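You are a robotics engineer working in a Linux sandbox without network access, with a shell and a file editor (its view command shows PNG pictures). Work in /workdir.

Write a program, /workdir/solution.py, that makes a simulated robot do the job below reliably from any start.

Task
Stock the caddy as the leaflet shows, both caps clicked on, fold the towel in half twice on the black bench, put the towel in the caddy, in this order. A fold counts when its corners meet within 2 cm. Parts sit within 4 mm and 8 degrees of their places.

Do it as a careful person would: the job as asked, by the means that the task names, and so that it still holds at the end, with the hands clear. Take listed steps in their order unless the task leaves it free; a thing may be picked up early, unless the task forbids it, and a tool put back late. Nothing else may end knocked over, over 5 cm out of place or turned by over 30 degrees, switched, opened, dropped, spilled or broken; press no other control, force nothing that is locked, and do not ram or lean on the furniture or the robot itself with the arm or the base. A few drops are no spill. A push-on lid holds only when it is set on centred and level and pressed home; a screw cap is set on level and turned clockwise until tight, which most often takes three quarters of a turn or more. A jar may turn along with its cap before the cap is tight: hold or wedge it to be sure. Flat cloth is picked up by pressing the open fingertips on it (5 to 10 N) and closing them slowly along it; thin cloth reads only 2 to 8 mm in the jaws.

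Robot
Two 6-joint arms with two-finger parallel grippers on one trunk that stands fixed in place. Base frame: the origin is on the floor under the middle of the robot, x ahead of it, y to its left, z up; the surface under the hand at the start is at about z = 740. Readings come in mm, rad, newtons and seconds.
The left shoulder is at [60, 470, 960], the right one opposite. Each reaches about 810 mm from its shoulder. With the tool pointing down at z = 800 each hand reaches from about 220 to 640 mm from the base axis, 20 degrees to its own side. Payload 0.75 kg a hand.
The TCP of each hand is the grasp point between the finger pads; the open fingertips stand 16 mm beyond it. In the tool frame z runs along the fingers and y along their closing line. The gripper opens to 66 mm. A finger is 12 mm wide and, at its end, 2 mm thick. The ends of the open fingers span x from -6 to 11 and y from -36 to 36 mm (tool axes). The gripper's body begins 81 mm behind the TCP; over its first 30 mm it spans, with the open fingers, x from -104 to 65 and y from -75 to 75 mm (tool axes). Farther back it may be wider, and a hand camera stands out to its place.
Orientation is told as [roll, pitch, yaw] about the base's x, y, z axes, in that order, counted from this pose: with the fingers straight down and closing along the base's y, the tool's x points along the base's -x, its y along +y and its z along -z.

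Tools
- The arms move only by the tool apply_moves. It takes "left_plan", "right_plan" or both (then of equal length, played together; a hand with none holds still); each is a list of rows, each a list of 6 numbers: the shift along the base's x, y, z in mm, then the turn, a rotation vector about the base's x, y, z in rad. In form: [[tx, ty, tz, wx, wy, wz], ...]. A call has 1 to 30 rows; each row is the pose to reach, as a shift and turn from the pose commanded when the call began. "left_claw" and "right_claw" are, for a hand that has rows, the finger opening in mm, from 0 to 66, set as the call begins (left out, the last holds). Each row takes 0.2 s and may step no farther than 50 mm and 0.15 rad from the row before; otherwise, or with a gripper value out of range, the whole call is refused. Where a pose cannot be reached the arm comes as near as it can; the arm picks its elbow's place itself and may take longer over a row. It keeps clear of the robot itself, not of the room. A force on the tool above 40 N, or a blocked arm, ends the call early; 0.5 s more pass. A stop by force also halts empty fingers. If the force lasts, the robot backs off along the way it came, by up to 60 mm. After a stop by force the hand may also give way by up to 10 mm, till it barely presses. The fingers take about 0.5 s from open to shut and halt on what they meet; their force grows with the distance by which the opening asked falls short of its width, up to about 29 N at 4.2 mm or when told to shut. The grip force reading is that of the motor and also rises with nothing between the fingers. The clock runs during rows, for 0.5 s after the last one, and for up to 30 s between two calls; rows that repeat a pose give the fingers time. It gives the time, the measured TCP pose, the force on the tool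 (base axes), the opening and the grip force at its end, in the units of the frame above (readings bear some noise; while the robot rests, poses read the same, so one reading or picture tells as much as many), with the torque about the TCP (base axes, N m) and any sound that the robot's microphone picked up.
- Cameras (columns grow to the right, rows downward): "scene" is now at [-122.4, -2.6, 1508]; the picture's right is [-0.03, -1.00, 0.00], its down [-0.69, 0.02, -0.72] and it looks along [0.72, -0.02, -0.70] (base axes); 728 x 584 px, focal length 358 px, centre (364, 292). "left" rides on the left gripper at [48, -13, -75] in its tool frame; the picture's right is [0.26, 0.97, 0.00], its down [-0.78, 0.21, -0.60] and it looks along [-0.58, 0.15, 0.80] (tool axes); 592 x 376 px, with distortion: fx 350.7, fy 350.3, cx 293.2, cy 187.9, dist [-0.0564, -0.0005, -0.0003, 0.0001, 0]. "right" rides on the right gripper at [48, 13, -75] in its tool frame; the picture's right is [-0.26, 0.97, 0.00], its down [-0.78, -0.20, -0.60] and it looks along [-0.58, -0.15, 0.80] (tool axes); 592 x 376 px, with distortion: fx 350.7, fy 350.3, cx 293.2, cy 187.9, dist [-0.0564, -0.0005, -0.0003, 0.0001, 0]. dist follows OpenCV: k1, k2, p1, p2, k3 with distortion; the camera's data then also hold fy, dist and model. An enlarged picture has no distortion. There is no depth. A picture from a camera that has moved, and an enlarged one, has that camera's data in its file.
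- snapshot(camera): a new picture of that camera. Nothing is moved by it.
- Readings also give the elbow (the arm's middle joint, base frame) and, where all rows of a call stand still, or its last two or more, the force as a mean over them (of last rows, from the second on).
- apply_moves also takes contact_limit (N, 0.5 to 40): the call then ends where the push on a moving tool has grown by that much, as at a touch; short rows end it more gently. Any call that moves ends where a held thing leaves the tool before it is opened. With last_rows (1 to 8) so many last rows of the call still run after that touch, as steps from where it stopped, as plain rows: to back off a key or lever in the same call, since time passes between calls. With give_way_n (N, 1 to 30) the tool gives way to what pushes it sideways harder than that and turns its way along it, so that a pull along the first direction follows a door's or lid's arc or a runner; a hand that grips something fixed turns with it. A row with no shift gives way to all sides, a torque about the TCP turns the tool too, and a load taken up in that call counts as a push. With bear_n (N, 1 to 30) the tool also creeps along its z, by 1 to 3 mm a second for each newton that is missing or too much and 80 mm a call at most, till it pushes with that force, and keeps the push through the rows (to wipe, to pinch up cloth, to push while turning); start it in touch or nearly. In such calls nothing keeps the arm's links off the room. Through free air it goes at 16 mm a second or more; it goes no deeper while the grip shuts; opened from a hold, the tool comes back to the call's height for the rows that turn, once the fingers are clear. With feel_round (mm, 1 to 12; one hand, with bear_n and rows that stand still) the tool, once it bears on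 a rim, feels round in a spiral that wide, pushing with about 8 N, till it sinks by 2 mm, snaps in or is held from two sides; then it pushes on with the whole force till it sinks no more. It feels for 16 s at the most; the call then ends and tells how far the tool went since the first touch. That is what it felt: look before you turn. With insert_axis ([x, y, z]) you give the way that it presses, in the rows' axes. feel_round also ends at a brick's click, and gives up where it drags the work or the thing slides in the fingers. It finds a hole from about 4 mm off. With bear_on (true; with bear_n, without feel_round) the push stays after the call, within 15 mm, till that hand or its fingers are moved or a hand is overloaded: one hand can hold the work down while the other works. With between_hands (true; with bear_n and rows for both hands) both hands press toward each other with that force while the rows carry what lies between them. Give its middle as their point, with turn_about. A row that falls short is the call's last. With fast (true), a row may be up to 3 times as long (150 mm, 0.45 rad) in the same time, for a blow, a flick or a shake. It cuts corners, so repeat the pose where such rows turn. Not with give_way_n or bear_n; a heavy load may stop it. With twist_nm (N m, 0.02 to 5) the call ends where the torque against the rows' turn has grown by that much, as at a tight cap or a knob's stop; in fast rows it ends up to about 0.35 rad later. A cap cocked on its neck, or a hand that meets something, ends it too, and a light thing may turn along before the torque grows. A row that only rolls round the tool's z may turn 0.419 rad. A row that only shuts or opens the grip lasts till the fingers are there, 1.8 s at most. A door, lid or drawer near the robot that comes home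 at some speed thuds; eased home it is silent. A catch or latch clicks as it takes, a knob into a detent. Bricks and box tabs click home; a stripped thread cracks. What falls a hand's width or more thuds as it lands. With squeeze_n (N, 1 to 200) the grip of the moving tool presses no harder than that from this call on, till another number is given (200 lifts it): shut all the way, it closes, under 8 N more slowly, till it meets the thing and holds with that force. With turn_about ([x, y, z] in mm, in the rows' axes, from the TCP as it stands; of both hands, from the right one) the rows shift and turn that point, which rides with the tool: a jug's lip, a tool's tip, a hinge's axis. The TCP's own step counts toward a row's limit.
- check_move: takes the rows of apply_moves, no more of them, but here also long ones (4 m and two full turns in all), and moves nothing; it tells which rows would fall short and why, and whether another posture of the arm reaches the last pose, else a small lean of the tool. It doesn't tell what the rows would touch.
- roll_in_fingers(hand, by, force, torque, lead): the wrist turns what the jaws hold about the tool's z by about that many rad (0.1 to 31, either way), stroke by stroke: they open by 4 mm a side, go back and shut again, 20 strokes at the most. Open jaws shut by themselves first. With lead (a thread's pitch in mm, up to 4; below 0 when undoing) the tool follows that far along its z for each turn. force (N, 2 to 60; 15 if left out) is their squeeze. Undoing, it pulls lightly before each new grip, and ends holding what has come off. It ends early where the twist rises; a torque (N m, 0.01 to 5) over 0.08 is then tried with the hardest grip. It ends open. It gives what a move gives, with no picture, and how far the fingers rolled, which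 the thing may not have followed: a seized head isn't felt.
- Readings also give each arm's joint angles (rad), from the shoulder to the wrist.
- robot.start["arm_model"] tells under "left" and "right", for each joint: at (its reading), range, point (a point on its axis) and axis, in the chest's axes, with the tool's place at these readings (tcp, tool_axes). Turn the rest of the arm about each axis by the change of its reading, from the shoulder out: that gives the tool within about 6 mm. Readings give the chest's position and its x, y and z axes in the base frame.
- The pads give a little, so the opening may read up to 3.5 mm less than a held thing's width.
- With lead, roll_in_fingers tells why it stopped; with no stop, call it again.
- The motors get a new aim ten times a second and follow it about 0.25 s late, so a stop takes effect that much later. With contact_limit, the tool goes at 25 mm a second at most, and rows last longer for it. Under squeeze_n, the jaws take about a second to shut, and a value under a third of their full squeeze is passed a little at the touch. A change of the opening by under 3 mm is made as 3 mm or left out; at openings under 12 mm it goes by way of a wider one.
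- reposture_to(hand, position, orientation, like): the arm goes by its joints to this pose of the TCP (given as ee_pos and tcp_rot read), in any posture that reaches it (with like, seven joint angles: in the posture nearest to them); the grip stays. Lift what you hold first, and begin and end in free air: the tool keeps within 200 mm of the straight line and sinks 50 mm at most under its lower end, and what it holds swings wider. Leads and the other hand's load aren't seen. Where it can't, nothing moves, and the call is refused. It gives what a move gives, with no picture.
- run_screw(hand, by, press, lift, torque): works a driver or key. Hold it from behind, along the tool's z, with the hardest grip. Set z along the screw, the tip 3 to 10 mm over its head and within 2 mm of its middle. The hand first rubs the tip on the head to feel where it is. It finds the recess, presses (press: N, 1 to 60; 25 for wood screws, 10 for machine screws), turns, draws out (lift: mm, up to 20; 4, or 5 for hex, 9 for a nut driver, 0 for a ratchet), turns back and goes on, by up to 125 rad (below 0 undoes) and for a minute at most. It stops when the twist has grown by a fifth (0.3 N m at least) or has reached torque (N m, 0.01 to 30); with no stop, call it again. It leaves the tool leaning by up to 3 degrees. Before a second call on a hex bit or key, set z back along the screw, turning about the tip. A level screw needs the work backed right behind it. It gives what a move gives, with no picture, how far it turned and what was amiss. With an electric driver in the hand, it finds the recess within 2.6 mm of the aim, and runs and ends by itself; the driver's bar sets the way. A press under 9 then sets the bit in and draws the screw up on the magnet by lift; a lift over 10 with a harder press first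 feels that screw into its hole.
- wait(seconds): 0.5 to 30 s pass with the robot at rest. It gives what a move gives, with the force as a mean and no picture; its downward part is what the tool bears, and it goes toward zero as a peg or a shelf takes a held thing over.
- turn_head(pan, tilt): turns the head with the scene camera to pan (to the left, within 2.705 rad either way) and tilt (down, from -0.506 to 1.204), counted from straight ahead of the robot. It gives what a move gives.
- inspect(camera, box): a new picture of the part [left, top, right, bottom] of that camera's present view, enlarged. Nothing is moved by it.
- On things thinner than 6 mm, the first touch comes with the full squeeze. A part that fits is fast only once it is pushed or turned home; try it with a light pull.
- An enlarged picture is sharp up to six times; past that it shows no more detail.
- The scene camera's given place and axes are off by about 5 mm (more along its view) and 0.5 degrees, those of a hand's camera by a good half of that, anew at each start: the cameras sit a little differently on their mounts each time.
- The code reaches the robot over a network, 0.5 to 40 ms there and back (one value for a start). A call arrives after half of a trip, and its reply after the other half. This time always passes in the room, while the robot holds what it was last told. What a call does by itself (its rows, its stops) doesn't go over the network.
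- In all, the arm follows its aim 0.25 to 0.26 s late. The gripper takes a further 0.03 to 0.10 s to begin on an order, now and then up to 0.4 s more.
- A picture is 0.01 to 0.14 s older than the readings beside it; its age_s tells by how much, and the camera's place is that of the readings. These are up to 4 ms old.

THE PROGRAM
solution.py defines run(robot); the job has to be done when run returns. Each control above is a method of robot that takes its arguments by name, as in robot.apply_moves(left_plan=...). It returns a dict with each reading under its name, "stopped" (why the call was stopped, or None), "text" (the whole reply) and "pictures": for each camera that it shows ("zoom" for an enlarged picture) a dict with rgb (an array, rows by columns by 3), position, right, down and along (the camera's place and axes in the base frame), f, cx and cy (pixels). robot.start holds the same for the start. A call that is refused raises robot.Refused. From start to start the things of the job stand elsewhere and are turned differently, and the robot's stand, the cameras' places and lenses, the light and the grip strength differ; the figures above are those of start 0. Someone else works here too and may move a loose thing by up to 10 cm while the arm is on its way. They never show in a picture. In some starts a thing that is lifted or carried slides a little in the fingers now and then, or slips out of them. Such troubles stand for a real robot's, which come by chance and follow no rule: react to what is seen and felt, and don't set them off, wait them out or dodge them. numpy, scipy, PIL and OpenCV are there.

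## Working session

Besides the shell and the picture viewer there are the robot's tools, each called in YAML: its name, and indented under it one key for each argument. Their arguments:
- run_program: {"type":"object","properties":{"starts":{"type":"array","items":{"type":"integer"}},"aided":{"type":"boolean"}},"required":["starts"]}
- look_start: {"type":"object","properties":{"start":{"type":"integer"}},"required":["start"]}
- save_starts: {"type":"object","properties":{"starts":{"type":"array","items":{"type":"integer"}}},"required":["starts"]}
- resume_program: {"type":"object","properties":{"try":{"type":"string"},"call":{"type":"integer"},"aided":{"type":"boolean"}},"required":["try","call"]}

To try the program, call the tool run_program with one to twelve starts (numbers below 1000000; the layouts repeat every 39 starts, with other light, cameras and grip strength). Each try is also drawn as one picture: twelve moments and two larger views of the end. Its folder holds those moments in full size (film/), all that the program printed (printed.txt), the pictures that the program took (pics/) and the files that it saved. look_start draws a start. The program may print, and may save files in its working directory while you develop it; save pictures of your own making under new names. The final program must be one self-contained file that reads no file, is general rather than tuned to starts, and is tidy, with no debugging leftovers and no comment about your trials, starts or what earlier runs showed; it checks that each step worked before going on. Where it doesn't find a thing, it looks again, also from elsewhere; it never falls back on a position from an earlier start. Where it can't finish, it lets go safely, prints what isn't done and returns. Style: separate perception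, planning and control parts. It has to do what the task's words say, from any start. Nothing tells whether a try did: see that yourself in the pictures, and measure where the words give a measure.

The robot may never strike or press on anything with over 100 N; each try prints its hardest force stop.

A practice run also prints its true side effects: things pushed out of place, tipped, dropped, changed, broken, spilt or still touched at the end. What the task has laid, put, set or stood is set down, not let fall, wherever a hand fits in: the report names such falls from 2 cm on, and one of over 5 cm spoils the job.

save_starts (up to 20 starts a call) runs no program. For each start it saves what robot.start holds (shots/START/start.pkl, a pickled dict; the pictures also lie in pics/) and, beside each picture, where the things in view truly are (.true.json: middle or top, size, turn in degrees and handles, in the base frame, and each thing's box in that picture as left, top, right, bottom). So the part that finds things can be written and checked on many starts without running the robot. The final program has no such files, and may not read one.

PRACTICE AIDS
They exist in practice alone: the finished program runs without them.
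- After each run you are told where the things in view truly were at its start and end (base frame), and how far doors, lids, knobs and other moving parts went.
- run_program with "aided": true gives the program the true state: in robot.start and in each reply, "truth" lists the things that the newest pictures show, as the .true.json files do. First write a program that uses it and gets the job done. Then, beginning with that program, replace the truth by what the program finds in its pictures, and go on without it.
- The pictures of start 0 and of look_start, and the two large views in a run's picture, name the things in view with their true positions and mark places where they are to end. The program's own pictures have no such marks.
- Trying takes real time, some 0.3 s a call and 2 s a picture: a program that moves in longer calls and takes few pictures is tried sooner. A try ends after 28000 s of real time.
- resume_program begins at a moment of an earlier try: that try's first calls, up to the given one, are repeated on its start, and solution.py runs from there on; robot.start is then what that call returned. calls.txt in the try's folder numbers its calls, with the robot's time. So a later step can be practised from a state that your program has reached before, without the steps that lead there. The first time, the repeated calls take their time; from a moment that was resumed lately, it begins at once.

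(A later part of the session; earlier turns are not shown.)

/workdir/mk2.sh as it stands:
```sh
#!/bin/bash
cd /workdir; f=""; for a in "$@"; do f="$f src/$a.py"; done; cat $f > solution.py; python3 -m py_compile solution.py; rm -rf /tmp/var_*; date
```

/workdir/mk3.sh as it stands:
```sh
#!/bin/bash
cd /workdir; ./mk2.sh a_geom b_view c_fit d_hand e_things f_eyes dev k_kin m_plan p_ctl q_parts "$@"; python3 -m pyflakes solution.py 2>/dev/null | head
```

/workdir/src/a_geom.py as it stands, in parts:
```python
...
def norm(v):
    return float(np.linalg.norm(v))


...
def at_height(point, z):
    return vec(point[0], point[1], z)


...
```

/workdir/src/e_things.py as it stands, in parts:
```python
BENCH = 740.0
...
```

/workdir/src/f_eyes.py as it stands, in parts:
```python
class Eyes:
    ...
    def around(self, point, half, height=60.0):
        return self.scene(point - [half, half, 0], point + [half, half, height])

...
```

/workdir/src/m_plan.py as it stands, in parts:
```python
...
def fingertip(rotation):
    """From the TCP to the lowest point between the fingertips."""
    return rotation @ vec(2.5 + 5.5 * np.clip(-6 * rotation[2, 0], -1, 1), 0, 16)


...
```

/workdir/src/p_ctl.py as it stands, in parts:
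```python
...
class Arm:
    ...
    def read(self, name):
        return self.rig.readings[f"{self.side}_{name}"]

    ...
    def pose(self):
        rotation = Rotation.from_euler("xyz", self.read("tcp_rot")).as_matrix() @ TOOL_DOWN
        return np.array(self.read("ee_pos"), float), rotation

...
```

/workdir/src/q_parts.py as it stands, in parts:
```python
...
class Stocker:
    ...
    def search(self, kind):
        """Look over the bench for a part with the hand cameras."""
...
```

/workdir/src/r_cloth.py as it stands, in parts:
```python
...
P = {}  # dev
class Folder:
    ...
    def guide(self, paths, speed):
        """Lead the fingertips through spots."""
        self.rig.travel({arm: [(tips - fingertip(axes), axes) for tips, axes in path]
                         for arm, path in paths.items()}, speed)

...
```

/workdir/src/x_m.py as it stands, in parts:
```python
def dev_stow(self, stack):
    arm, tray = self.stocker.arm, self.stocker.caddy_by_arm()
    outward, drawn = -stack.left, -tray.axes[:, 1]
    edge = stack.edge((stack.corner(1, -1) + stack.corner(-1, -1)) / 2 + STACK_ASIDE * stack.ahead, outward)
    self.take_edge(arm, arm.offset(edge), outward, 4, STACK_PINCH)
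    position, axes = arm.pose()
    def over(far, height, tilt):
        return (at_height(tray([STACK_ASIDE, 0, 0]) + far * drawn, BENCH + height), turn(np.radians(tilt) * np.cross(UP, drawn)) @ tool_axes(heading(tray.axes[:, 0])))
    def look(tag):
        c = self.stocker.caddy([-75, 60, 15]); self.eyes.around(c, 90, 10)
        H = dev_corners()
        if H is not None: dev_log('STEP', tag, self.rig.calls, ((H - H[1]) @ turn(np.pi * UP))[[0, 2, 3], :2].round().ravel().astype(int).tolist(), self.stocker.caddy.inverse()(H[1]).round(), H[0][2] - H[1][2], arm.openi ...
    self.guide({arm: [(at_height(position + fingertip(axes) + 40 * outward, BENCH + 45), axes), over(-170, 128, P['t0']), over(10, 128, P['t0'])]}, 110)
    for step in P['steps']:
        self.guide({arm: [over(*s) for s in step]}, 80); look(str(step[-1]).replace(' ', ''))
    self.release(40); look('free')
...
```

run_program:
  starts: [23,1,9,15,27,37,62,40,48,54,66,76]
  aided: true

```text
start 23: the program ran to its end; ended at 226 s after 146 calls; force stops 0; side effects: none; picture: runs/071_start23/film.png
truly, at the start (base frame, mm): round brush middle [291.0, 258.0, 768.0], turned -108.0 degrees; red tape roll middle [744.0, 230.0, 749.0], turned -55.0 degrees; blue tape roll middle [450.0, 245.0, 749.0], turned 56.0 degrees; waste bag roll middle [440.0, 438.0, 770.0], turned -33.0 degrees; peg cap middle [629.0, 247.0, 748.0], turned -99.0 degrees; peg cap middle [562.0, 209.0, 748.0], turned -4.0 degrees; towel middle [432.0, -39.0, 743.0], its own corners [[295.0, 180.0, 743.0], [267.0, -221.0, 743.0], [563.0, -251.0, 743.0], [590.0, 150.0, 743.0]], 100% lying open; black bench top [564.0, -30.0, 740.0], turned 0.0 degrees; caddy top [410.0, -375.0, 744.0], turned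 -90.0 degrees; caddy middle [448.0, -375.0, 790.0], turned -90.0 degrees
truly, at the end (base frame, mm): round brush middle [349.0, 518.0, 768.0], turned -105.0 degrees; red tape roll middle [744.0, 230.0, 749.0], turned -55.0 degrees; blue tape roll middle [529.0, 516.0, 749.0], turned 60.0 degrees; waste bag roll middle [440.0, 438.0, 770.0], turned -33.0 degrees; peg cap middle [629.0, 247.0, 748.0], turned -99.0 degrees; peg cap middle [469.0, 515.0, 748.0], turned -5.0 degrees; towel middle [397.0, -391.0, 758.0], its own corners [[332.0, -308.0, 767.0], [322.0, -301.0, 747.0], [321.0, -290.0, 752.0], [331.0, -294.0, 760.0]], 26% lying open; black bench top [564.0, -30.0, 740.0], turned 0.0 degrees; caddy top [410.0, -375.0, 744.0], turned -90.0 degrees; caddy middle [448.0, -375.0, 790.0], turned -90.0 degrees

start 1: the program ran to its end; ended at 211 s after 141 calls; force stops 0; side effects: none; picture: runs/071_start1/film.png
truly, at the start (base frame, mm): round brush middle [244.0, 275.0, 768.0], turned 168.0 degrees; red tape roll middle [540.0, 407.0, 749.0], turned -113.0 degrees; blue tape roll middle [335.0, 242.0, 749.0], turned -109.0 degrees; waste bag roll middle [310.0, 405.0, 770.0], turned 28.0 degrees; peg cap middle [614.0, 235.0, 748.0], turned -56.0 degrees; peg cap middle [620.0, 350.0, 748.0], turned 21.0 degrees; towel middle [419.0, -24.0, 743.0], its own corners [[274.0, 190.0, 743.0], [261.0, -212.0, 743.0], [557.0, -231.0, 743.0], [571.0, 170.0, 743.0]], 100% lying open; black bench top [514.0, -30.0, 740.0], turned 0.0 degrees; caddy top [360.0, -375.0, 744.0], turned -90.0 degrees; caddy middle [398.0, -375.0, 790.0], turned -90.0 degrees
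truly, at the end (base frame, mm): round brush middle [244.0, 275.0, 768.0], turned 168.0 degrees; red tape roll middle [406.0, 515.0, 749.0], turned -114.0 degrees; blue tape roll middle [463.0, 515.0, 749.0], turned -109.0 degrees; waste bag roll middle [344.0, 514.0, 770.0], turned 28.0 degrees; peg cap middle [614.0, 235.0, 748.0], turned -56.0 degrees; peg cap middle [620.0, 350.0, 748.0], turned 21.0 degrees; towel middle [356.0, -400.0, 761.0], its own corners [[290.0, -322.0, 769.0], [285.0, -310.0, 747.0], [282.0, -305.0, 753.0], [284.0, -310.0, 760.0]], 25% lying open; black bench top [514.0, -30.0, 740.0], turned 0.0 degrees; caddy top [360.0, -375.0, 744.0], turned -90.0 degrees; caddy middle [397.0, -375.0, 790.0], turned -90.0 degrees; leaflet middle [713.0, -358.0, 873.0], turned -93.0 degrees

start 9: the program ran to its end; ended at 202 s after 138 calls; force stops 0; side effects: none; picture: runs/071_start9/film.png
truly, at the start (base frame, mm): round brush middle [609.0, 299.0, 768.0], turned 67.0 degrees; red tape roll middle [354.0, 438.0, 749.0], turned -143.0 degrees; blue tape roll middle [387.0, 243.0, 749.0], turned 163.0 degrees; waste bag roll middle [280.0, 439.0, 770.0], turned -11.0 degrees; peg cap middle [248.0, 339.0, 748.0], turned 49.0 degrees; peg cap middle [434.0, 389.0, 748.0], turned -149.0 degrees; towel middle [452.0, -9.0, 743.0], its own corners [[294.0, 196.0, 743.0], [305.0, -206.0, 743.0], [602.0, -208.0, 743.0], [591.0, 194.0, 743.0]], 100% lying open; black bench top [514.0, -30.0, 740.0], turned 0.0 degrees; caddy top [360.0, -375.0, 744.0], turned -90.0 degrees; caddy middle [398.0, -375.0, 790.0], turned -90.0 degrees
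truly, at the end (base frame, mm): round brush middle [609.0, 299.0, 768.0], turned 67.0 degrees; red tape roll middle [354.0, 438.0, 749.0], turned -143.0 degrees; blue tape roll middle [345.0, 515.0, 749.0], turned 163.0 degrees; waste bag roll middle [280.0, 439.0, 770.0], turned -11.0 degrees; peg cap middle [248.0, 339.0, 748.0], turned 49.0 degrees; peg cap middle [406.0, 515.0, 748.0], turned -149.0 degrees; towel middle [335.0, -394.0, 759.0], its own corners [[256.0, -319.0, 767.0], [254.0, -314.0, 747.0], [251.0, -308.0, 752.0], [251.0, -308.0, 759.0]], 26% lying open; black bench top [514.0, -30.0, 740.0], turned 0.0 degrees; caddy top [360.0, -375.0, 744.0], turned -90.0 degrees; caddy middle [398.0, -375.0, 790.0], turned -90.0 degrees

start 15: the program ran to its end; ended at 214 s after 140 calls; force stops 0; side effects: none; picture: runs/071_start15/film.png
truly, at the start (base frame, mm): round brush middle [697.0, 350.0, 768.0], turned -23.0 degrees; red tape roll middle [594.0, 323.0, 749.0], turned 7.0 degrees; blue tape roll middle [426.0, 238.0, 749.0], turned -90.0 degrees; waste bag roll middle [565.0, 233.0, 770.0], turned -97.0 degrees; peg cap middle [333.0, 224.0, 748.0], turned 162.0 degrees; peg cap middle [680.0, 186.0, 748.0], turned -170.0 degrees; towel middle [467.0, -38.0, 743.0], its own corners [[307.0, 166.0, 743.0], [321.0, -236.0, 743.0], [618.0, -236.0, 743.0], [604.0, 166.0, 743.0]], 100% lying open; black bench top [614.0, -30.0, 740.0], turned 0.0 degrees; caddy top [460.0, -375.0, 744.0], turned -90.0 degrees; caddy middle [498.0, -375.0, 790.0], turned -90.0 degrees
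truly, at the end (base frame, mm): round brush middle [697.0, 350.0, 768.0], turned -23.0 degrees; red tape roll middle [594.0, 323.0, 749.0], turned 7.0 degrees; blue tape roll middle [406.0, 515.0, 749.0], turned -89.0 degrees; waste bag roll middle [352.0, 519.0, 770.0], turned -100.0 degrees; peg cap middle [463.0, 515.0, 748.0], turned 161.0 degrees; peg cap middle [680.0, 186.0, 748.0], turned -170.0 degrees; towel middle [445.0, -402.0, 760.0], its own corners [[365.0, -323.0, 766.0], [369.0, -321.0, 747.0], [371.0, -312.0, 752.0], [365.0, -319.0, 759.0]], 24% lying open; black bench top [614.0, -30.0, 740.0], turned 0.0 degrees; caddy top [460.0, -375.0, 744.0], turned -90.0 degrees; caddy middle [497.0, -375.0, 790.0], turned -90.0 degrees

start 27: the program ran to its end; ended at 198 s after 135 calls; force stops 0; side effects: none; picture: runs/071_start27/film.png
truly, at the start (base frame, mm): round brush middle [417.0, 453.0, 768.0], turned -120.0 degrees; red tape roll middle [681.0, 152.0, 749.0], turned -125.0 degrees; blue tape roll middle [342.0, 334.0, 749.0], turned 35.0 degrees; waste bag roll middle [481.0, 223.0, 770.0], turned -109.0 degrees; peg cap middle [618.0, 357.0, 748.0], turned 127.0 degrees; peg cap middle [593.0, 235.0, 748.0], turned -39.0 degrees; towel middle [470.0, -26.0, 743.0], its own corners [[329.0, 191.0, 743.0], [309.0, -211.0, 743.0], [605.0, -236.0, 743.0], [625.0, 166.0, 743.0]], 100% lying open; black bench top [614.0, -30.0, 740.0], turned 0.0 degrees; caddy top [460.0, -375.0, 744.0], turned -90.0 degrees
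truly, at the end (base frame, mm): round brush middle [417.0, 442.0, 768.0], turned -119.0 degrees; red tape roll middle [681.0, 152.0, 749.0], turned -125.0 degrees; blue tape roll middle [406.0, 515.0, 749.0], turned 31.0 degrees; waste bag roll middle [345.0, 517.0, 770.0], turned -110.0 degrees; peg cap middle [618.0, 357.0, 748.0], turned 127.0 degrees; peg cap middle [593.0, 235.0, 748.0], turned -39.0 degrees; towel middle [445.0, -391.0, 758.0], its own corners [[366.0, -318.0, 765.0], [365.0, -316.0, 747.0], [360.0, -300.0, 748.0], [364.0, -304.0, 759.0]], 26% lying open; black bench top [614.0, -30.0, 740.0], turned 0.0 degrees; caddy top [460.0, -375.0, 744.0], turned -90.0 degrees; caddy middle [498.0, -375.0, 790.0], turned -90.0 degrees

start 37: the program ran to its end; ended at 219 s after 140 calls; force stops 0; side effects: none; picture: runs/071_start37/film.png
truly, at the start (base frame, mm): round brush middle [358.0, 423.0, 768.0], turned 113.0 degrees; red tape roll middle [572.0, 416.0, 749.0], turned 31.0 degrees; blue tape roll middle [478.0, 237.0, 749.0], turned -101.0 degrees; waste bag roll middle [501.0, 487.0, 770.0], turned -97.0 degrees; peg cap middle [356.0, 302.0, 748.0], turned 112.0 degrees; peg cap middle [563.0, 286.0, 748.0], turned -41.0 degrees; towel middle [516.0, -44.0, 743.0], its own corners [[365.0, 166.0, 743.0], [363.0, -236.0, 743.0], [660.0, -247.0, 743.0], [662.0, 154.0, 743.0]], 100% lying open; black bench top [614.0, -30.0, 740.0], turned 0.0 degrees; caddy top [460.0, -375.0, 744.0], turned -90.0 degrees; caddy middle [498.0, -375.0, 790.0], turned -90.0 degrees
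truly, at the end (base frame, mm): round brush middle [345.0, 512.0, 768.0], turned 113.0 degrees; red tape roll middle [572.0, 416.0, 749.0], turned 31.0 degrees; blue tape roll middle [408.0, 513.0, 749.0], turned -100.0 degrees; waste bag roll middle [494.0, 487.0, 770.0], turned -91.0 degrees; peg cap middle [463.0, 514.0, 748.0], turned 112.0 degrees; peg cap middle [528.0, 506.0, 748.0], turned -49.0 degrees; towel middle [450.0, -407.0, 762.0], its own corners [[371.0, -334.0, 766.0], [375.0, -329.0, 747.0], [374.0, -319.0, 752.0], [372.0, -322.0, 759.0]], 23% lying open; black bench top [614.0, -30.0, 740.0], turned 0.0 degrees; caddy top [460.0, -375.0, 744.0], turned -90.0 degrees; caddy middle [497.0, -375.0, 790.0], turned -90.0 degrees

start 62: the program ran to its end; ended at 215 s after 141 calls; force stops 0; side effects: none; picture: runs/071_start62/film.png
truly, at the start (base frame, mm): round brush middle [291.0, 258.0, 768.0], turned -108.0 degrees; red tape roll middle [744.0, 230.0, 749.0], turned -55.0 degrees; blue tape roll middle [450.0, 245.0, 749.0], turned 56.0 degrees; waste bag roll middle [440.0, 438.0, 770.0], turned -33.0 degrees; peg cap middle [629.0, 247.0, 748.0], turned -99.0 degrees; peg cap middle [562.0, 209.0, 748.0], turned -4.0 degrees; towel middle [432.0, -39.0, 743.0], its own corners [[295.0, 180.0, 743.0], [267.0, -221.0, 743.0], [563.0, -251.0, 743.0], [590.0, 150.0, 743.0]], 100% lying open; black bench top [564.0, -30.0, 740.0], turned 0.0 degrees; caddy top [410.0, -375.0, 744.0], turned -90.0 degrees; caddy middle [448.0, -375.0, 790.0], turned -90.0 degrees; leaflet middle [750.0, -371.0, 873.0], turned -83.0 degrees
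truly, at the end (base frame, mm): round brush middle [350.0, 516.0, 768.0], turned -106.0 degrees; red tape roll middle [744.0, 230.0, 749.0], turned -55.0 degrees; blue tape roll middle [410.0, 516.0, 749.0], turned 58.0 degrees; waste bag roll middle [440.0, 438.0, 770.0], turned -33.0 degrees; peg cap middle [629.0, 247.0, 748.0], turned -99.0 degrees; peg cap middle [472.0, 514.0, 748.0], turned -4.0 degrees; towel middle [401.0, -385.0, 757.0], its own corners [[328.0, -300.0, 767.0], [322.0, -307.0, 747.0], [319.0, -297.0, 752.0], [323.0, -292.0, 759.0]], 26% lying open; black bench top [564.0, -30.0, 740.0], turned 0.0 degrees; caddy top [410.0, -375.0, 744.0], turned -90.0 degrees; caddy middle [447.0, -375.0, 790.0], turned -90.0 degrees

start 40: the program ran to its end; ended at 218 s after 142 calls; force stops 0; side effects: none; picture: runs/071_start40/film.png
truly, at the start (base frame, mm): round brush middle [244.0, 275.0, 768.0], turned 168.0 degrees; red tape roll middle [540.0, 407.0, 749.0], turned -113.0 degrees; blue tape roll middle [335.0, 242.0, 749.0], turned -109.0 degrees; waste bag roll middle [310.0, 405.0, 770.0], turned 28.0 degrees; peg cap middle [614.0, 235.0, 748.0], turned -56.0 degrees; peg cap middle [620.0, 350.0, 748.0], turned 21.0 degrees; towel middle [419.0, -24.0, 743.0], its own corners [[274.0, 190.0, 743.0], [261.0, -212.0, 743.0], [557.0, -231.0, 743.0], [571.0, 170.0, 743.0]], 100% lying open; black bench top [514.0, -30.0, 740.0], turned 0.0 degrees; caddy top [360.0, -375.0, 744.0], turned -90.0 degrees; caddy middle [398.0, -375.0, 790.0], turned -90.0 degrees
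truly, at the end (base frame, mm): round brush middle [244.0, 275.0, 768.0], turned 168.0 degrees; red tape roll middle [406.0, 515.0, 749.0], turned -113.0 degrees; blue tape roll middle [462.0, 515.0, 749.0], turned -109.0 degrees; waste bag roll middle [344.0, 516.0, 770.0], turned 28.0 degrees; peg cap middle [614.0, 235.0, 748.0], turned -56.0 degrees; peg cap middle [620.0, 350.0, 748.0], turned 21.0 degrees; towel middle [354.0, -410.0, 762.0], its own corners [[278.0, -341.0, 767.0], [281.0, -337.0, 747.0], [277.0, -333.0, 753.0], [275.0, -332.0, 759.0]], 22% lying open; black bench top [514.0, -30.0, 740.0], turned 0.0 degrees; caddy top [360.0, -375.0, 744.0], turned -90.0 degrees; caddy middle [398.0, -375.0, 790.0], turned -90.0 degrees; leaflet middle [713.0, -358.0, 873.0], turned -93.0 degrees

start 48: the program ran to its end; ended at 200 s after 138 calls; force stops 0; side effects: none; picture: runs/071_start48/film.png
truly, at the start (base frame, mm): round brush middle [609.0, 299.0, 768.0], turned 67.0 degrees; red tape roll middle [354.0, 438.0, 749.0], turned -143.0 degrees; blue tape roll middle [387.0, 243.0, 749.0], turned 163.0 degrees; waste bag roll middle [280.0, 439.0, 770.0], turned -11.0 degrees; peg cap middle [248.0, 339.0, 748.0], turned 49.0 degrees; peg cap middle [434.0, 389.0, 748.0], turned -149.0 degrees; towel middle [452.0, -9.0, 743.0], its own corners [[294.0, 196.0, 743.0], [305.0, -206.0, 743.0], [602.0, -208.0, 743.0], [591.0, 194.0, 743.0]], 100% lying open; black bench top [514.0, -30.0, 740.0], turned 0.0 degrees; caddy top [360.0, -375.0, 744.0], turned -90.0 degrees; caddy middle [398.0, -375.0, 790.0], turned -90.0 degrees; leaflet middle [714.0, -281.0, 873.0], turned -88.0 degrees
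truly, at the end (base frame, mm): round brush middle [609.0, 299.0, 768.0], turned 67.0 degrees; red tape roll middle [354.0, 438.0, 749.0], turned -143.0 degrees; blue tape roll middle [344.0, 515.0, 749.0], turned 163.0 degrees; waste bag roll middle [280.0, 439.0, 770.0], turned -11.0 degrees; peg cap middle [248.0, 339.0, 748.0], turned 49.0 degrees; peg cap middle [405.0, 516.0, 748.0], turned -150.0 degrees; towel middle [339.0, -404.0, 761.0], its own corners [[268.0, -319.0, 768.0], [264.0, -317.0, 747.0], [264.0, -315.0, 753.0], [266.0, -311.0, 760.0]], 24% lying open; black bench top [514.0, -30.0, 740.0], turned 0.0 degrees; caddy top [360.0, -375.0, 744.0], turned -90.0 degrees; caddy middle [398.0, -375.0, 790.0], turned -90.0 degrees

start 54: the program ran to its end; ended at 211 s after 136 calls; force stops 0; side effects: none; picture: runs/071_start54/film.png
truly, at the start (base frame, mm): round brush middle [697.0, 350.0, 768.0], turned -23.0 degrees; red tape roll middle [594.0, 323.0, 749.0], turned 7.0 degrees; blue tape roll middle [426.0, 238.0, 749.0], turned -90.0 degrees; waste bag roll middle [565.0, 233.0, 770.0], turned -97.0 degrees; peg cap middle [333.0, 224.0, 748.0], turned 162.0 degrees; peg cap middle [680.0, 186.0, 748.0], turned -170.0 degrees; towel middle [467.0, -38.0, 743.0], its own corners [[307.0, 166.0, 743.0], [321.0, -236.0, 743.0], [618.0, -236.0, 743.0], [604.0, 166.0, 743.0]], 100% lying open; black bench top [614.0, -30.0, 740.0], turned 0.0 degrees; caddy top [460.0, -375.0, 744.0], turned -90.0 degrees
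truly, at the end (base frame, mm): round brush middle [697.0, 350.0, 768.0], turned -23.0 degrees; red tape roll middle [594.0, 323.0, 749.0], turned 7.0 degrees; blue tape roll middle [404.0, 514.0, 749.0], turned -89.0 degrees; waste bag roll middle [348.0, 513.0, 770.0], turned -95.0 degrees; peg cap middle [462.0, 515.0, 748.0], turned 161.0 degrees; peg cap middle [680.0, 186.0, 748.0], turned -170.0 degrees; towel middle [440.0, -403.0, 761.0], its own corners [[360.0, -325.0, 766.0], [364.0, -329.0, 747.0], [363.0, -323.0, 752.0], [356.0, -320.0, 760.0]], 23% lying open; black bench top [614.0, -30.0, 740.0], turned 0.0 degrees; caddy top [460.0, -375.0, 744.0], turned -90.0 degrees; caddy middle [497.0, -375.0, 790.0], turned -90.0 degrees

start 66: the program ran to its end; ended at 201 s after 135 calls; force stops 0; side effects: none; picture: runs/071_start66/film.png
truly, at the start (base frame, mm): round brush middle [417.0, 453.0, 768.0], turned -120.0 degrees; red tape roll middle [681.0, 152.0, 749.0], turned -125.0 degrees; blue tape roll middle [342.0, 334.0, 749.0], turned 35.0 degrees; waste bag roll middle [481.0, 223.0, 770.0], turned -109.0 degrees; peg cap middle [618.0, 357.0, 748.0], turned 127.0 degrees; peg cap middle [593.0, 235.0, 748.0], turned -39.0 degrees; towel middle [470.0, -26.0, 743.0], its own corners [[329.0, 191.0, 743.0], [309.0, -211.0, 743.0], [605.0, -236.0, 743.0], [625.0, 166.0, 743.0]], 100% lying open; black bench top [614.0, -30.0, 740.0], turned 0.0 degrees; caddy top [460.0, -375.0, 744.0], turned -90.0 degrees
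truly, at the end (base frame, mm): round brush middle [416.0, 439.0, 768.0], turned -116.0 degrees; red tape roll middle [681.0, 152.0, 749.0], turned -125.0 degrees; blue tape roll middle [406.0, 514.0, 749.0], turned 32.0 degrees; waste bag roll middle [346.0, 518.0, 770.0], turned -121.0 degrees; peg cap middle [618.0, 357.0, 748.0], turned 127.0 degrees; peg cap middle [593.0, 235.0, 748.0], turned -39.0 degrees; towel middle [441.0, -391.0, 759.0], its own corners [[375.0, -302.0, 768.0], [367.0, -309.0, 747.0], [364.0, -299.0, 752.0], [368.0, -296.0, 760.0]], 25% lying open; black bench top [614.0, -30.0, 740.0], turned 0.0 degrees; caddy top [460.0, -375.0, 744.0], turned -90.0 degrees; caddy middle [497.0, -375.0, 790.0], turned -90.0 degrees

start 76: the program ran to its end; ended at 240 s after 154 calls; force stops 0; side effects: none; picture: runs/071_start76/film.png
truly, at the start (base frame, mm): round brush middle [358.0, 423.0, 768.0], turned 113.0 degrees; red tape roll middle [572.0, 416.0, 749.0], turned 31.0 degrees; blue tape roll middle [478.0, 237.0, 749.0], turned -101.0 degrees; waste bag roll middle [501.0, 487.0, 770.0], turned -97.0 degrees; peg cap middle [356.0, 302.0, 748.0], turned 112.0 degrees; peg cap middle [563.0, 286.0, 748.0], turned -41.0 degrees; towel middle [516.0, -44.0, 743.0], its own corners [[365.0, 166.0, 743.0], [363.0, -236.0, 743.0], [660.0, -247.0, 743.0], [662.0, 154.0, 743.0]], 100% lying open; black bench top [614.0, -30.0, 740.0], turned 0.0 degrees; caddy top [460.0, -375.0, 744.0], turned -90.0 degrees
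truly, at the end (base frame, mm): round brush middle [345.0, 514.0, 768.0], turned 113.0 degrees; red tape roll middle [572.0, 416.0, 749.0], turned 31.0 degrees; blue tape roll middle [582.0, 517.0, 749.0], turned -100.0 degrees; waste bag roll middle [493.0, 484.0, 770.0], turned -89.0 degrees; peg cap middle [465.0, 513.0, 748.0], turned 111.0 degrees; peg cap middle [530.0, 516.0, 748.0], turned -32.0 degrees; towel middle [451.0, -394.0, 759.0], its own corners [[369.0, -324.0, 765.0], [370.0, -318.0, 747.0], [363.0, -308.0, 752.0], [366.0, -313.0, 759.0]], 26% lying open; black bench top [614.0, -30.0, 740.0], turned 0.0 degrees; caddy top [460.0, -375.0, 744.0], turned -90.0 degrees; caddy middle [497.0, -375.0, 790.0], turned -90.0 degrees
```

```bash
cd /workdir; for r in runs/071_*; do echo "== $r $(grep -h 'VARIANT\|^RES W\|FAIL' $r/log.txt | tr '\n' ' ')"; grep -h "^STEP" $r/log.txt | cut -c6- | sed 's/\.0//g; s/, /,/g'; done
```

```text
== runs/071_start1 VARIANT 0 RES W 20 [[-6.0, 7.0], [0.0, -12.0], [-3.0, -9.0]] 
(70,30,-25) 122 [-8,10,3,-6,0,-2] [-68,74,7] 22 8.7
(70,42,-50) 124 [-5,11,4,-4,1,0] [-66,68,7] 22 8.7
(70,30,-35) 126 [-4,14,4,-4,1,1] [-66,68,7] 22 8.7
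(70,30,-25) 128 [-4,13,4,-4,2,1] [-66,68,7] 21 8.7
(70,30,-15) 130 [-4,13,4,-4,2,0] [-66,68,7] 21 8.7
(70,30,-5) 132 [-4,13,4,-4,2,0] [-66,68,7] 22 8.7
(70,30,5) 134 [-5,13,3,-4,1,0] [-67,68,7] 22 8.7
free 139 [-5,12,3,-5,1,0] [-67,68,7] 22 59.7
== runs/071_start15 VARIANT 1 RES W 14 [[2.0, 2.0], [-6.0, -10.0], [0.0, -7.0]] 
(70,30,-25) 121 [4,8,-2,-9,4,0] [-102,58,7] 19 9
(70,42,-50) 123 [4,3,-2,-9,4,-1] [-101,49,7] 19 8.7
(70,30,-35) 125 [4,3,-2,-9,4,-1] [-101,49,7] 19 8.7
(70,30,-25) 127 [4,3,-2,-9,4,-1] [-101,49,7] 19 8.7
(70,30,-15) 129 [4,3,-2,-9,4,-1] [-101,49,7] 19 8.7
(70,30,-5) 131 [4,2,-2,-9,4,-1] [-101,49,7] 19 8.7
(70,30,5) 133 [4,2,-2,-9,4,-2] [-101,49,7] 19 9
free 138 [4,2,-2,-9,4,-2] [-101,49,7] 19 59.8
== runs/071_start23 VARIANT 0 RES W 19 [[-10.0, 5.0], [1.0, -10.0], [-11.0, -10.0]] 
(70,30,-25) 127 [-11,4,1,-11,-10,-8] [-91,84,8] 20 8.8
(70,42,-50) 129 [-11,3,1,-11,-10,-7] [-90,83,8] 20 8.8
(70,30,-35) 131 [-11,5,1,-11,-10,-7] [-90,83,8] 20 8.8
(70,30,-25) 133 [-11,4,1,-11,-10,-7] [-90,83,8] 20 8.8
(70,30,-15) 135 [-11,4,1,-11,-10,-8] [-90,83,8] 20 8.8
(70,30,-5) 137 [-11,5,1,-11,-10,-7] [-90,83,8] 20 8.8
(70,30,5) 139 [-10,7,1,-11,-9,-7] [-90,83,8] 20 8.8
free 144 [-10,7,1,-11,-9,-7] [-90,83,8] 20 59.8
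== runs/071_start27 VARIANT 3 RES W 19 [[-6.0, 5.0], [2.0, -12.0], [-2.0, -9.0]] 
(70,36,-45) 118 [-3,-1,5,-17,0,-13] [-100,67,8] 18 8.4
(70,30,-35) 120 [-1,2,5,-16,1,-12] [-100,67,8] 18 8.2
(70,30,-25) 122 [-1,2,5,-16,1,-12] [-100,67,8] 18 8.2
(70,30,-15) 124 [-1,2,5,-16,1,-12] [-100,67,8] 18 8.2
(70,30,-5) 126 [-1,2,5,-16,1,-12] [-100,67,8] 18 8.2
(70,30,5) 128 [-1,2,5,-16,1,-12] [-100,67,8] 18 8.2
free 133 [-1,2,5,-16,1,-12] [-100,67,8] 18 60.3
== runs/071_start37 VARIANT 2 RES W 14 [[4.0, 4.0], [0.0, -9.0], [3.0, -8.0]] 
(70,30,-25) 121 [2,6,2,-10,3,-7] [-75,63,5] 19 8.8
(70,42,-50) 123 [4,1,2,-10,3,-8] [-75,41,5] 20 8.8
(70,30,-35) 125 [4,5,2,-10,4,-7] [-75,41,5] 20 8.8
(70,30,-25) 127 [4,5,2,-10,4,-7] [-75,41,5] 20 8.8
(70,30,-15) 129 [4,5,2,-10,4,-7] [-75,41,5] 20 8.8
(70,30,-5) 131 [4,5,2,-10,4,-7] [-75,41,5] 19 8.8
(70,30,5) 133 [3,6,1,-10,3,-7] [-76,42,5] 19 8.8
free 138 [4,5,1,-10,3,-7] [-76,42,5] 19 59.8
== runs/071_start40 VARIANT 2 RES W 14 [[7.0, 3.0], [4.0, -11.0], [6.0, -11.0]] 
(70,30,-25) 123 [3,8,4,-3,5,-4] [-81,52,7] 20 9.5
(70,42,-50) 125 [4,3,5,-4,7,-6] [-79,29,7] 20 9.2
(70,30,-35) 127 [4,5,5,-4,6,-5] [-79,29,7] 20 9.2
(70,30,-25) 129 [3,4,5,-4,6,-5] [-79,29,7] 20 9.2
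(70,30,-15) 131 [3,5,5,-4,6,-5] [-79,29,7] 20 9.3
(70,30,-5) 133 [3,5,5,-4,6,-5] [-79,29,7] 21 9.3
(70,30,5) 135 [3,4,4,-4,6,-5] [-79,29,7] 20 9.4
free 140 [3,4,4,-4,6,-5] [-79,29,7] 20 60.4
== runs/071_start48 VARIANT 0 RES W 14 [[-9.0, 3.0], [-6.0, -10.0], [-8.0, -11.0]] 
(70,30,-25) 119 [-8,-6,-1,-7,-5,-12] [-109,51,8] 21 9.9
(70,42,-50) 121 [-6,-3,-1,-4,-4,-9] [-107,50,8] 21 9.8
(70,30,-35) 123 [-6,-1,-1,-4,-3,-8] [-107,50,8] 20 9.6
(70,30,-25) 125 [-6,-2,-1,-4,-3,-9] [-107,50,8] 20 9.6
(70,30,-15) 127 [-5,-2,-1,-4,-3,-9] [-107,50,8] 20 9.4
(70,30,-5) 129 [-5,-1,-1,-4,-3,-8] [-107,50,8] 20 9.4
(70,30,5) 131 [-4,1,0,-2,-2,-6] [-107,50,8] 22 9.3
free 136 [-4,2,0,-2,-2,-6] [-107,51,8] 21 60.3
== runs/071_start54 VARIANT 3 RES W 14 [[4.0, 0.0], [-2.0, -11.0], [3.0, -14.0]] 
(70,36,-45) 119 [5,-2,2,-5,8,-9] [-92,51,6] 20 8.8
(70,30,-35) 121 [5,-3,2,-5,8,-9] [-92,51,6] 19 8.8
(70,30,-25) 123 [5,-3,2,-5,8,-9] [-92,51,6] 19 8.8
(70,30,-15) 125 [5,-3,2,-6,9,-9] [-92,51,6] 19 8.8
(70,30,-5) 127 [4,-4,1,-6,8,-9] [-93,51,6] 19 8.8
(70,30,5) 129 [5,-4,2,-6,9,-9] [-92,51,6] 19 8.8
free 134 [4,-4,1,-6,8,-9] [-93,51,6] 19 59.8
== runs/071_start62 VARIANT 1 RES W 16 [[-7.0, -0.0], [-1.0, -11.0], [-7.0, -14.0]] 
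(70,30,-25) 122 [-6,-8,3,-11,-1,-17] [-82,58,7] 21 9
(70,42,-50) 124 [-6,-9,3,-10,-1,-16] [-81,58,7] 21 9
(70,30,-35) 126 [-6,-7,3,-10,-1,-15] [-81,58,7] 20 9
(70,30,-25) 128 [-6,-7,3,-10,-1,-15] [-81,58,7] 20 9
(70,30,-15) 130 [-6,-7,3,-10,-1,-15] [-81,58,7] 20 9
(70,30,-5) 132 [-6,-7,3,-10,-1,-15] [-81,58,7] 20 9
(70,30,5) 134 [-6,-7,3,-10,-1,-15] [-81,58,7] 20 9
free 139 [-6,-7,3,-10,-1,-15] [-81,58,7] 20 60.1
== runs/071_start66 VARIANT 2 RES W 18 [[-6.0, 6.0], [0.0, -11.0], [-5.0, -12.0]] 
(70,30,-25) 116 [-7,-1,4,-9,0,-11] [-75,73,6] 21 8.7
(70,42,-50) 118 [-8,-8,4,-10,-1,-14] [-76,61,6] 21 8.5
(70,30,-35) 120 [-8,-7,3,-10,-1,-14] [-76,61,6] 21 8.5
(70,30,-25) 122 [-8,-6,3,-9,-1,-13] [-76,62,6] 21 8.5
(70,30,-15) 124 [-8,-6,3,-9,-1,-13] [-76,62,6] 21 8.5
(70,30,-5) 126 [-8,-7,3,-10,-1,-13] [-76,62,6] 21 8.5
(70,30,5) 128 [-8,-7,3,-10,-1,-13] [-76,62,6] 21 8.5
free 133 [-8,-7,3,-10,-1,-13] [-76,62,6] 21 59.5
== runs/071_start76 VARIANT 1 RES W 17 [[-4.0, 3.0], [1.0, -13.0], [-4.0, -12.0]] 
(70,30,-25) 135 [0,9,7,-11,3,-4] [-104,62,10] 18 9.2
(70,42,-50) 137 [1,5,7,-10,4,-5] [-103,56,10] 18 9.2
(70,30,-35) 139 [1,7,7,-10,4,-4] [-103,56,10] 18 9.2
(70,30,-25) 141 [1,6,7,-10,4,-4] [-103,56,10] 18 9.2
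(70,30,-15) 143 [1,6,7,-10,4,-4] [-103,56,10] 18 9.2
(70,30,-5) 145 [1,6,7,-10,4,-4] [-103,56,10] 18 9.2
(70,30,5) 147 [1,6,7,-10,4,-4] [-103,56,10] 18 9.2
free 152 [1,6,7,-10,4,-5] [-103,56,10] 18 60.2
== runs/071_start9 VARIANT 3 RES W 15 [[-0.0, 4.0], [2.0, -9.0], [1.0, -11.0]] 
(70,36,-45) 121 [-4,0,2,-7,1,-10] [-101,70,7] 18 9.9
(70,30,-35) 123 [-4,2,2,-7,1,-8] [-101,70,7] 18 9.9
(70,30,-25) 125 [-3,2,2,-7,2,-8] [-101,70,7] 18 9.9
(70,30,-15) 127 [-3,3,2,-7,2,-8] [-101,70,7] 19 9.9
(70,30,-5) 129 [-2,4,2,-7,2,-7] [-101,70,7] 19 9.9
(70,30,5) 131 [-2,6,3,-6,3,-6] [-101,70,7] 21 9.9
free 136 [-2,5,3,-6,3,-6] [-101,70,7] 20 60
```

```bash
cd /workdir; python3 - <<'P'
import re
t=open('src/x_m.py').read()
t=t.replace("""c = self.stocker.caddy([-75, 60, 15]); self.eyes.around(c, 90, 10)""","""c = arm.pose()[0] * [1, 1, 0] + [0, 80, BENCH]; self.eyes.around(c, 135, 100)""")
t=t.replace("""    self.guide({arm: [(at_height(position + fingertip(axes) + 40 * outward, BENCH + 45), axes), over(-170, 128, P['t0']), over(10, 128, P['t0'])]}, 110)
""","""    look('A')
    self.guide({arm: [(at_height(position + fingertip(axes) + 40 * outward, BENCH + 45), axes), over(*P['first'])]}, 110); look('first')
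""")
open('src/x_m.py','w').write(t)
P
cat > src/x_v.py <<'E'
def way(t,hi,mid=10): return {'v':(t,hi),'first':(-170,hi,-28),'steps':[[(-80,hi,t)],[(mid,hi,t)],[(58,55,max(t,-45)),(70,30,-30)]]}
B={'steps':None}
VARS=[way(-45,75,30),way(-45,100),way(-58,100),way(-58,128)]
E
cat > dev/sx.py <<'E'
import sys,glob,re,ast,numpy as np
f=lambda a:' '.join(f'{int(x):3d}' for x in np.ravel(a)); R={}
rows=[]
for n in sys.argv[1:]:
  for r in glob.glob(f'/workdir/runs/{n}_*'):
    L=open(r+'/log.txt').read().split('\n'); v=[L[i+1][4:] for i,l in enumerate(L) if l.startswith('VARIANT')][0].split(']')[0]
    W=[l for l in L if l.startswith('RES W')]; S=[l for l in L if l.startswith('STEP')]
    if not W or not S: print(r,v,[l for l in L if 'FAIL' in l]); continue
    o=[np.array(ast.literal_eval(W[0].split(' ',3)[3]))]+[np.array(ast.literal_eval(re.search(r'\d+ (\[.*?\])',l)[1])).reshape(3,2) for l in S]
    C=np.vstack([o[-1],[0,0]]); sp=max(np.linalg.norm(a-b) for a in C for b in C)
    rows.append(f"{v:14s}{r.split('start')[1]:>4s} W {f(o[0][:,1])} | "+' | '.join(f((b-a)[:,1]) for a,b in zip(o,o[1:-1]))+f" || {f((o[-1]-o[0])[:,1])} x {f((o[-1]-o[0])[:,0])} sp {sp:.0f} op {S[0].split()[-1]} at {S[-1].split('] [')[1].split(']')[0].replace('.0','')} {'FAIL' if any('FAIL' in l for l in L) else ''}")
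    R.setdefault(v,[]).append(np.r_[(o[-1]-o[0]).T.ravel(),sp])
print('\n'.join(sorted(rows)))
for v,a in sorted(R.items()): print(v,len(a),'mean',np.mean(a,0).round(1),'sd',np.std(a,0).round(1))
E
rm -rf /tmp/var_k; ./mk3.sh r_cloth x_v s_job x_k x_m
```

```text
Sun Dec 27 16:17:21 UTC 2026
```

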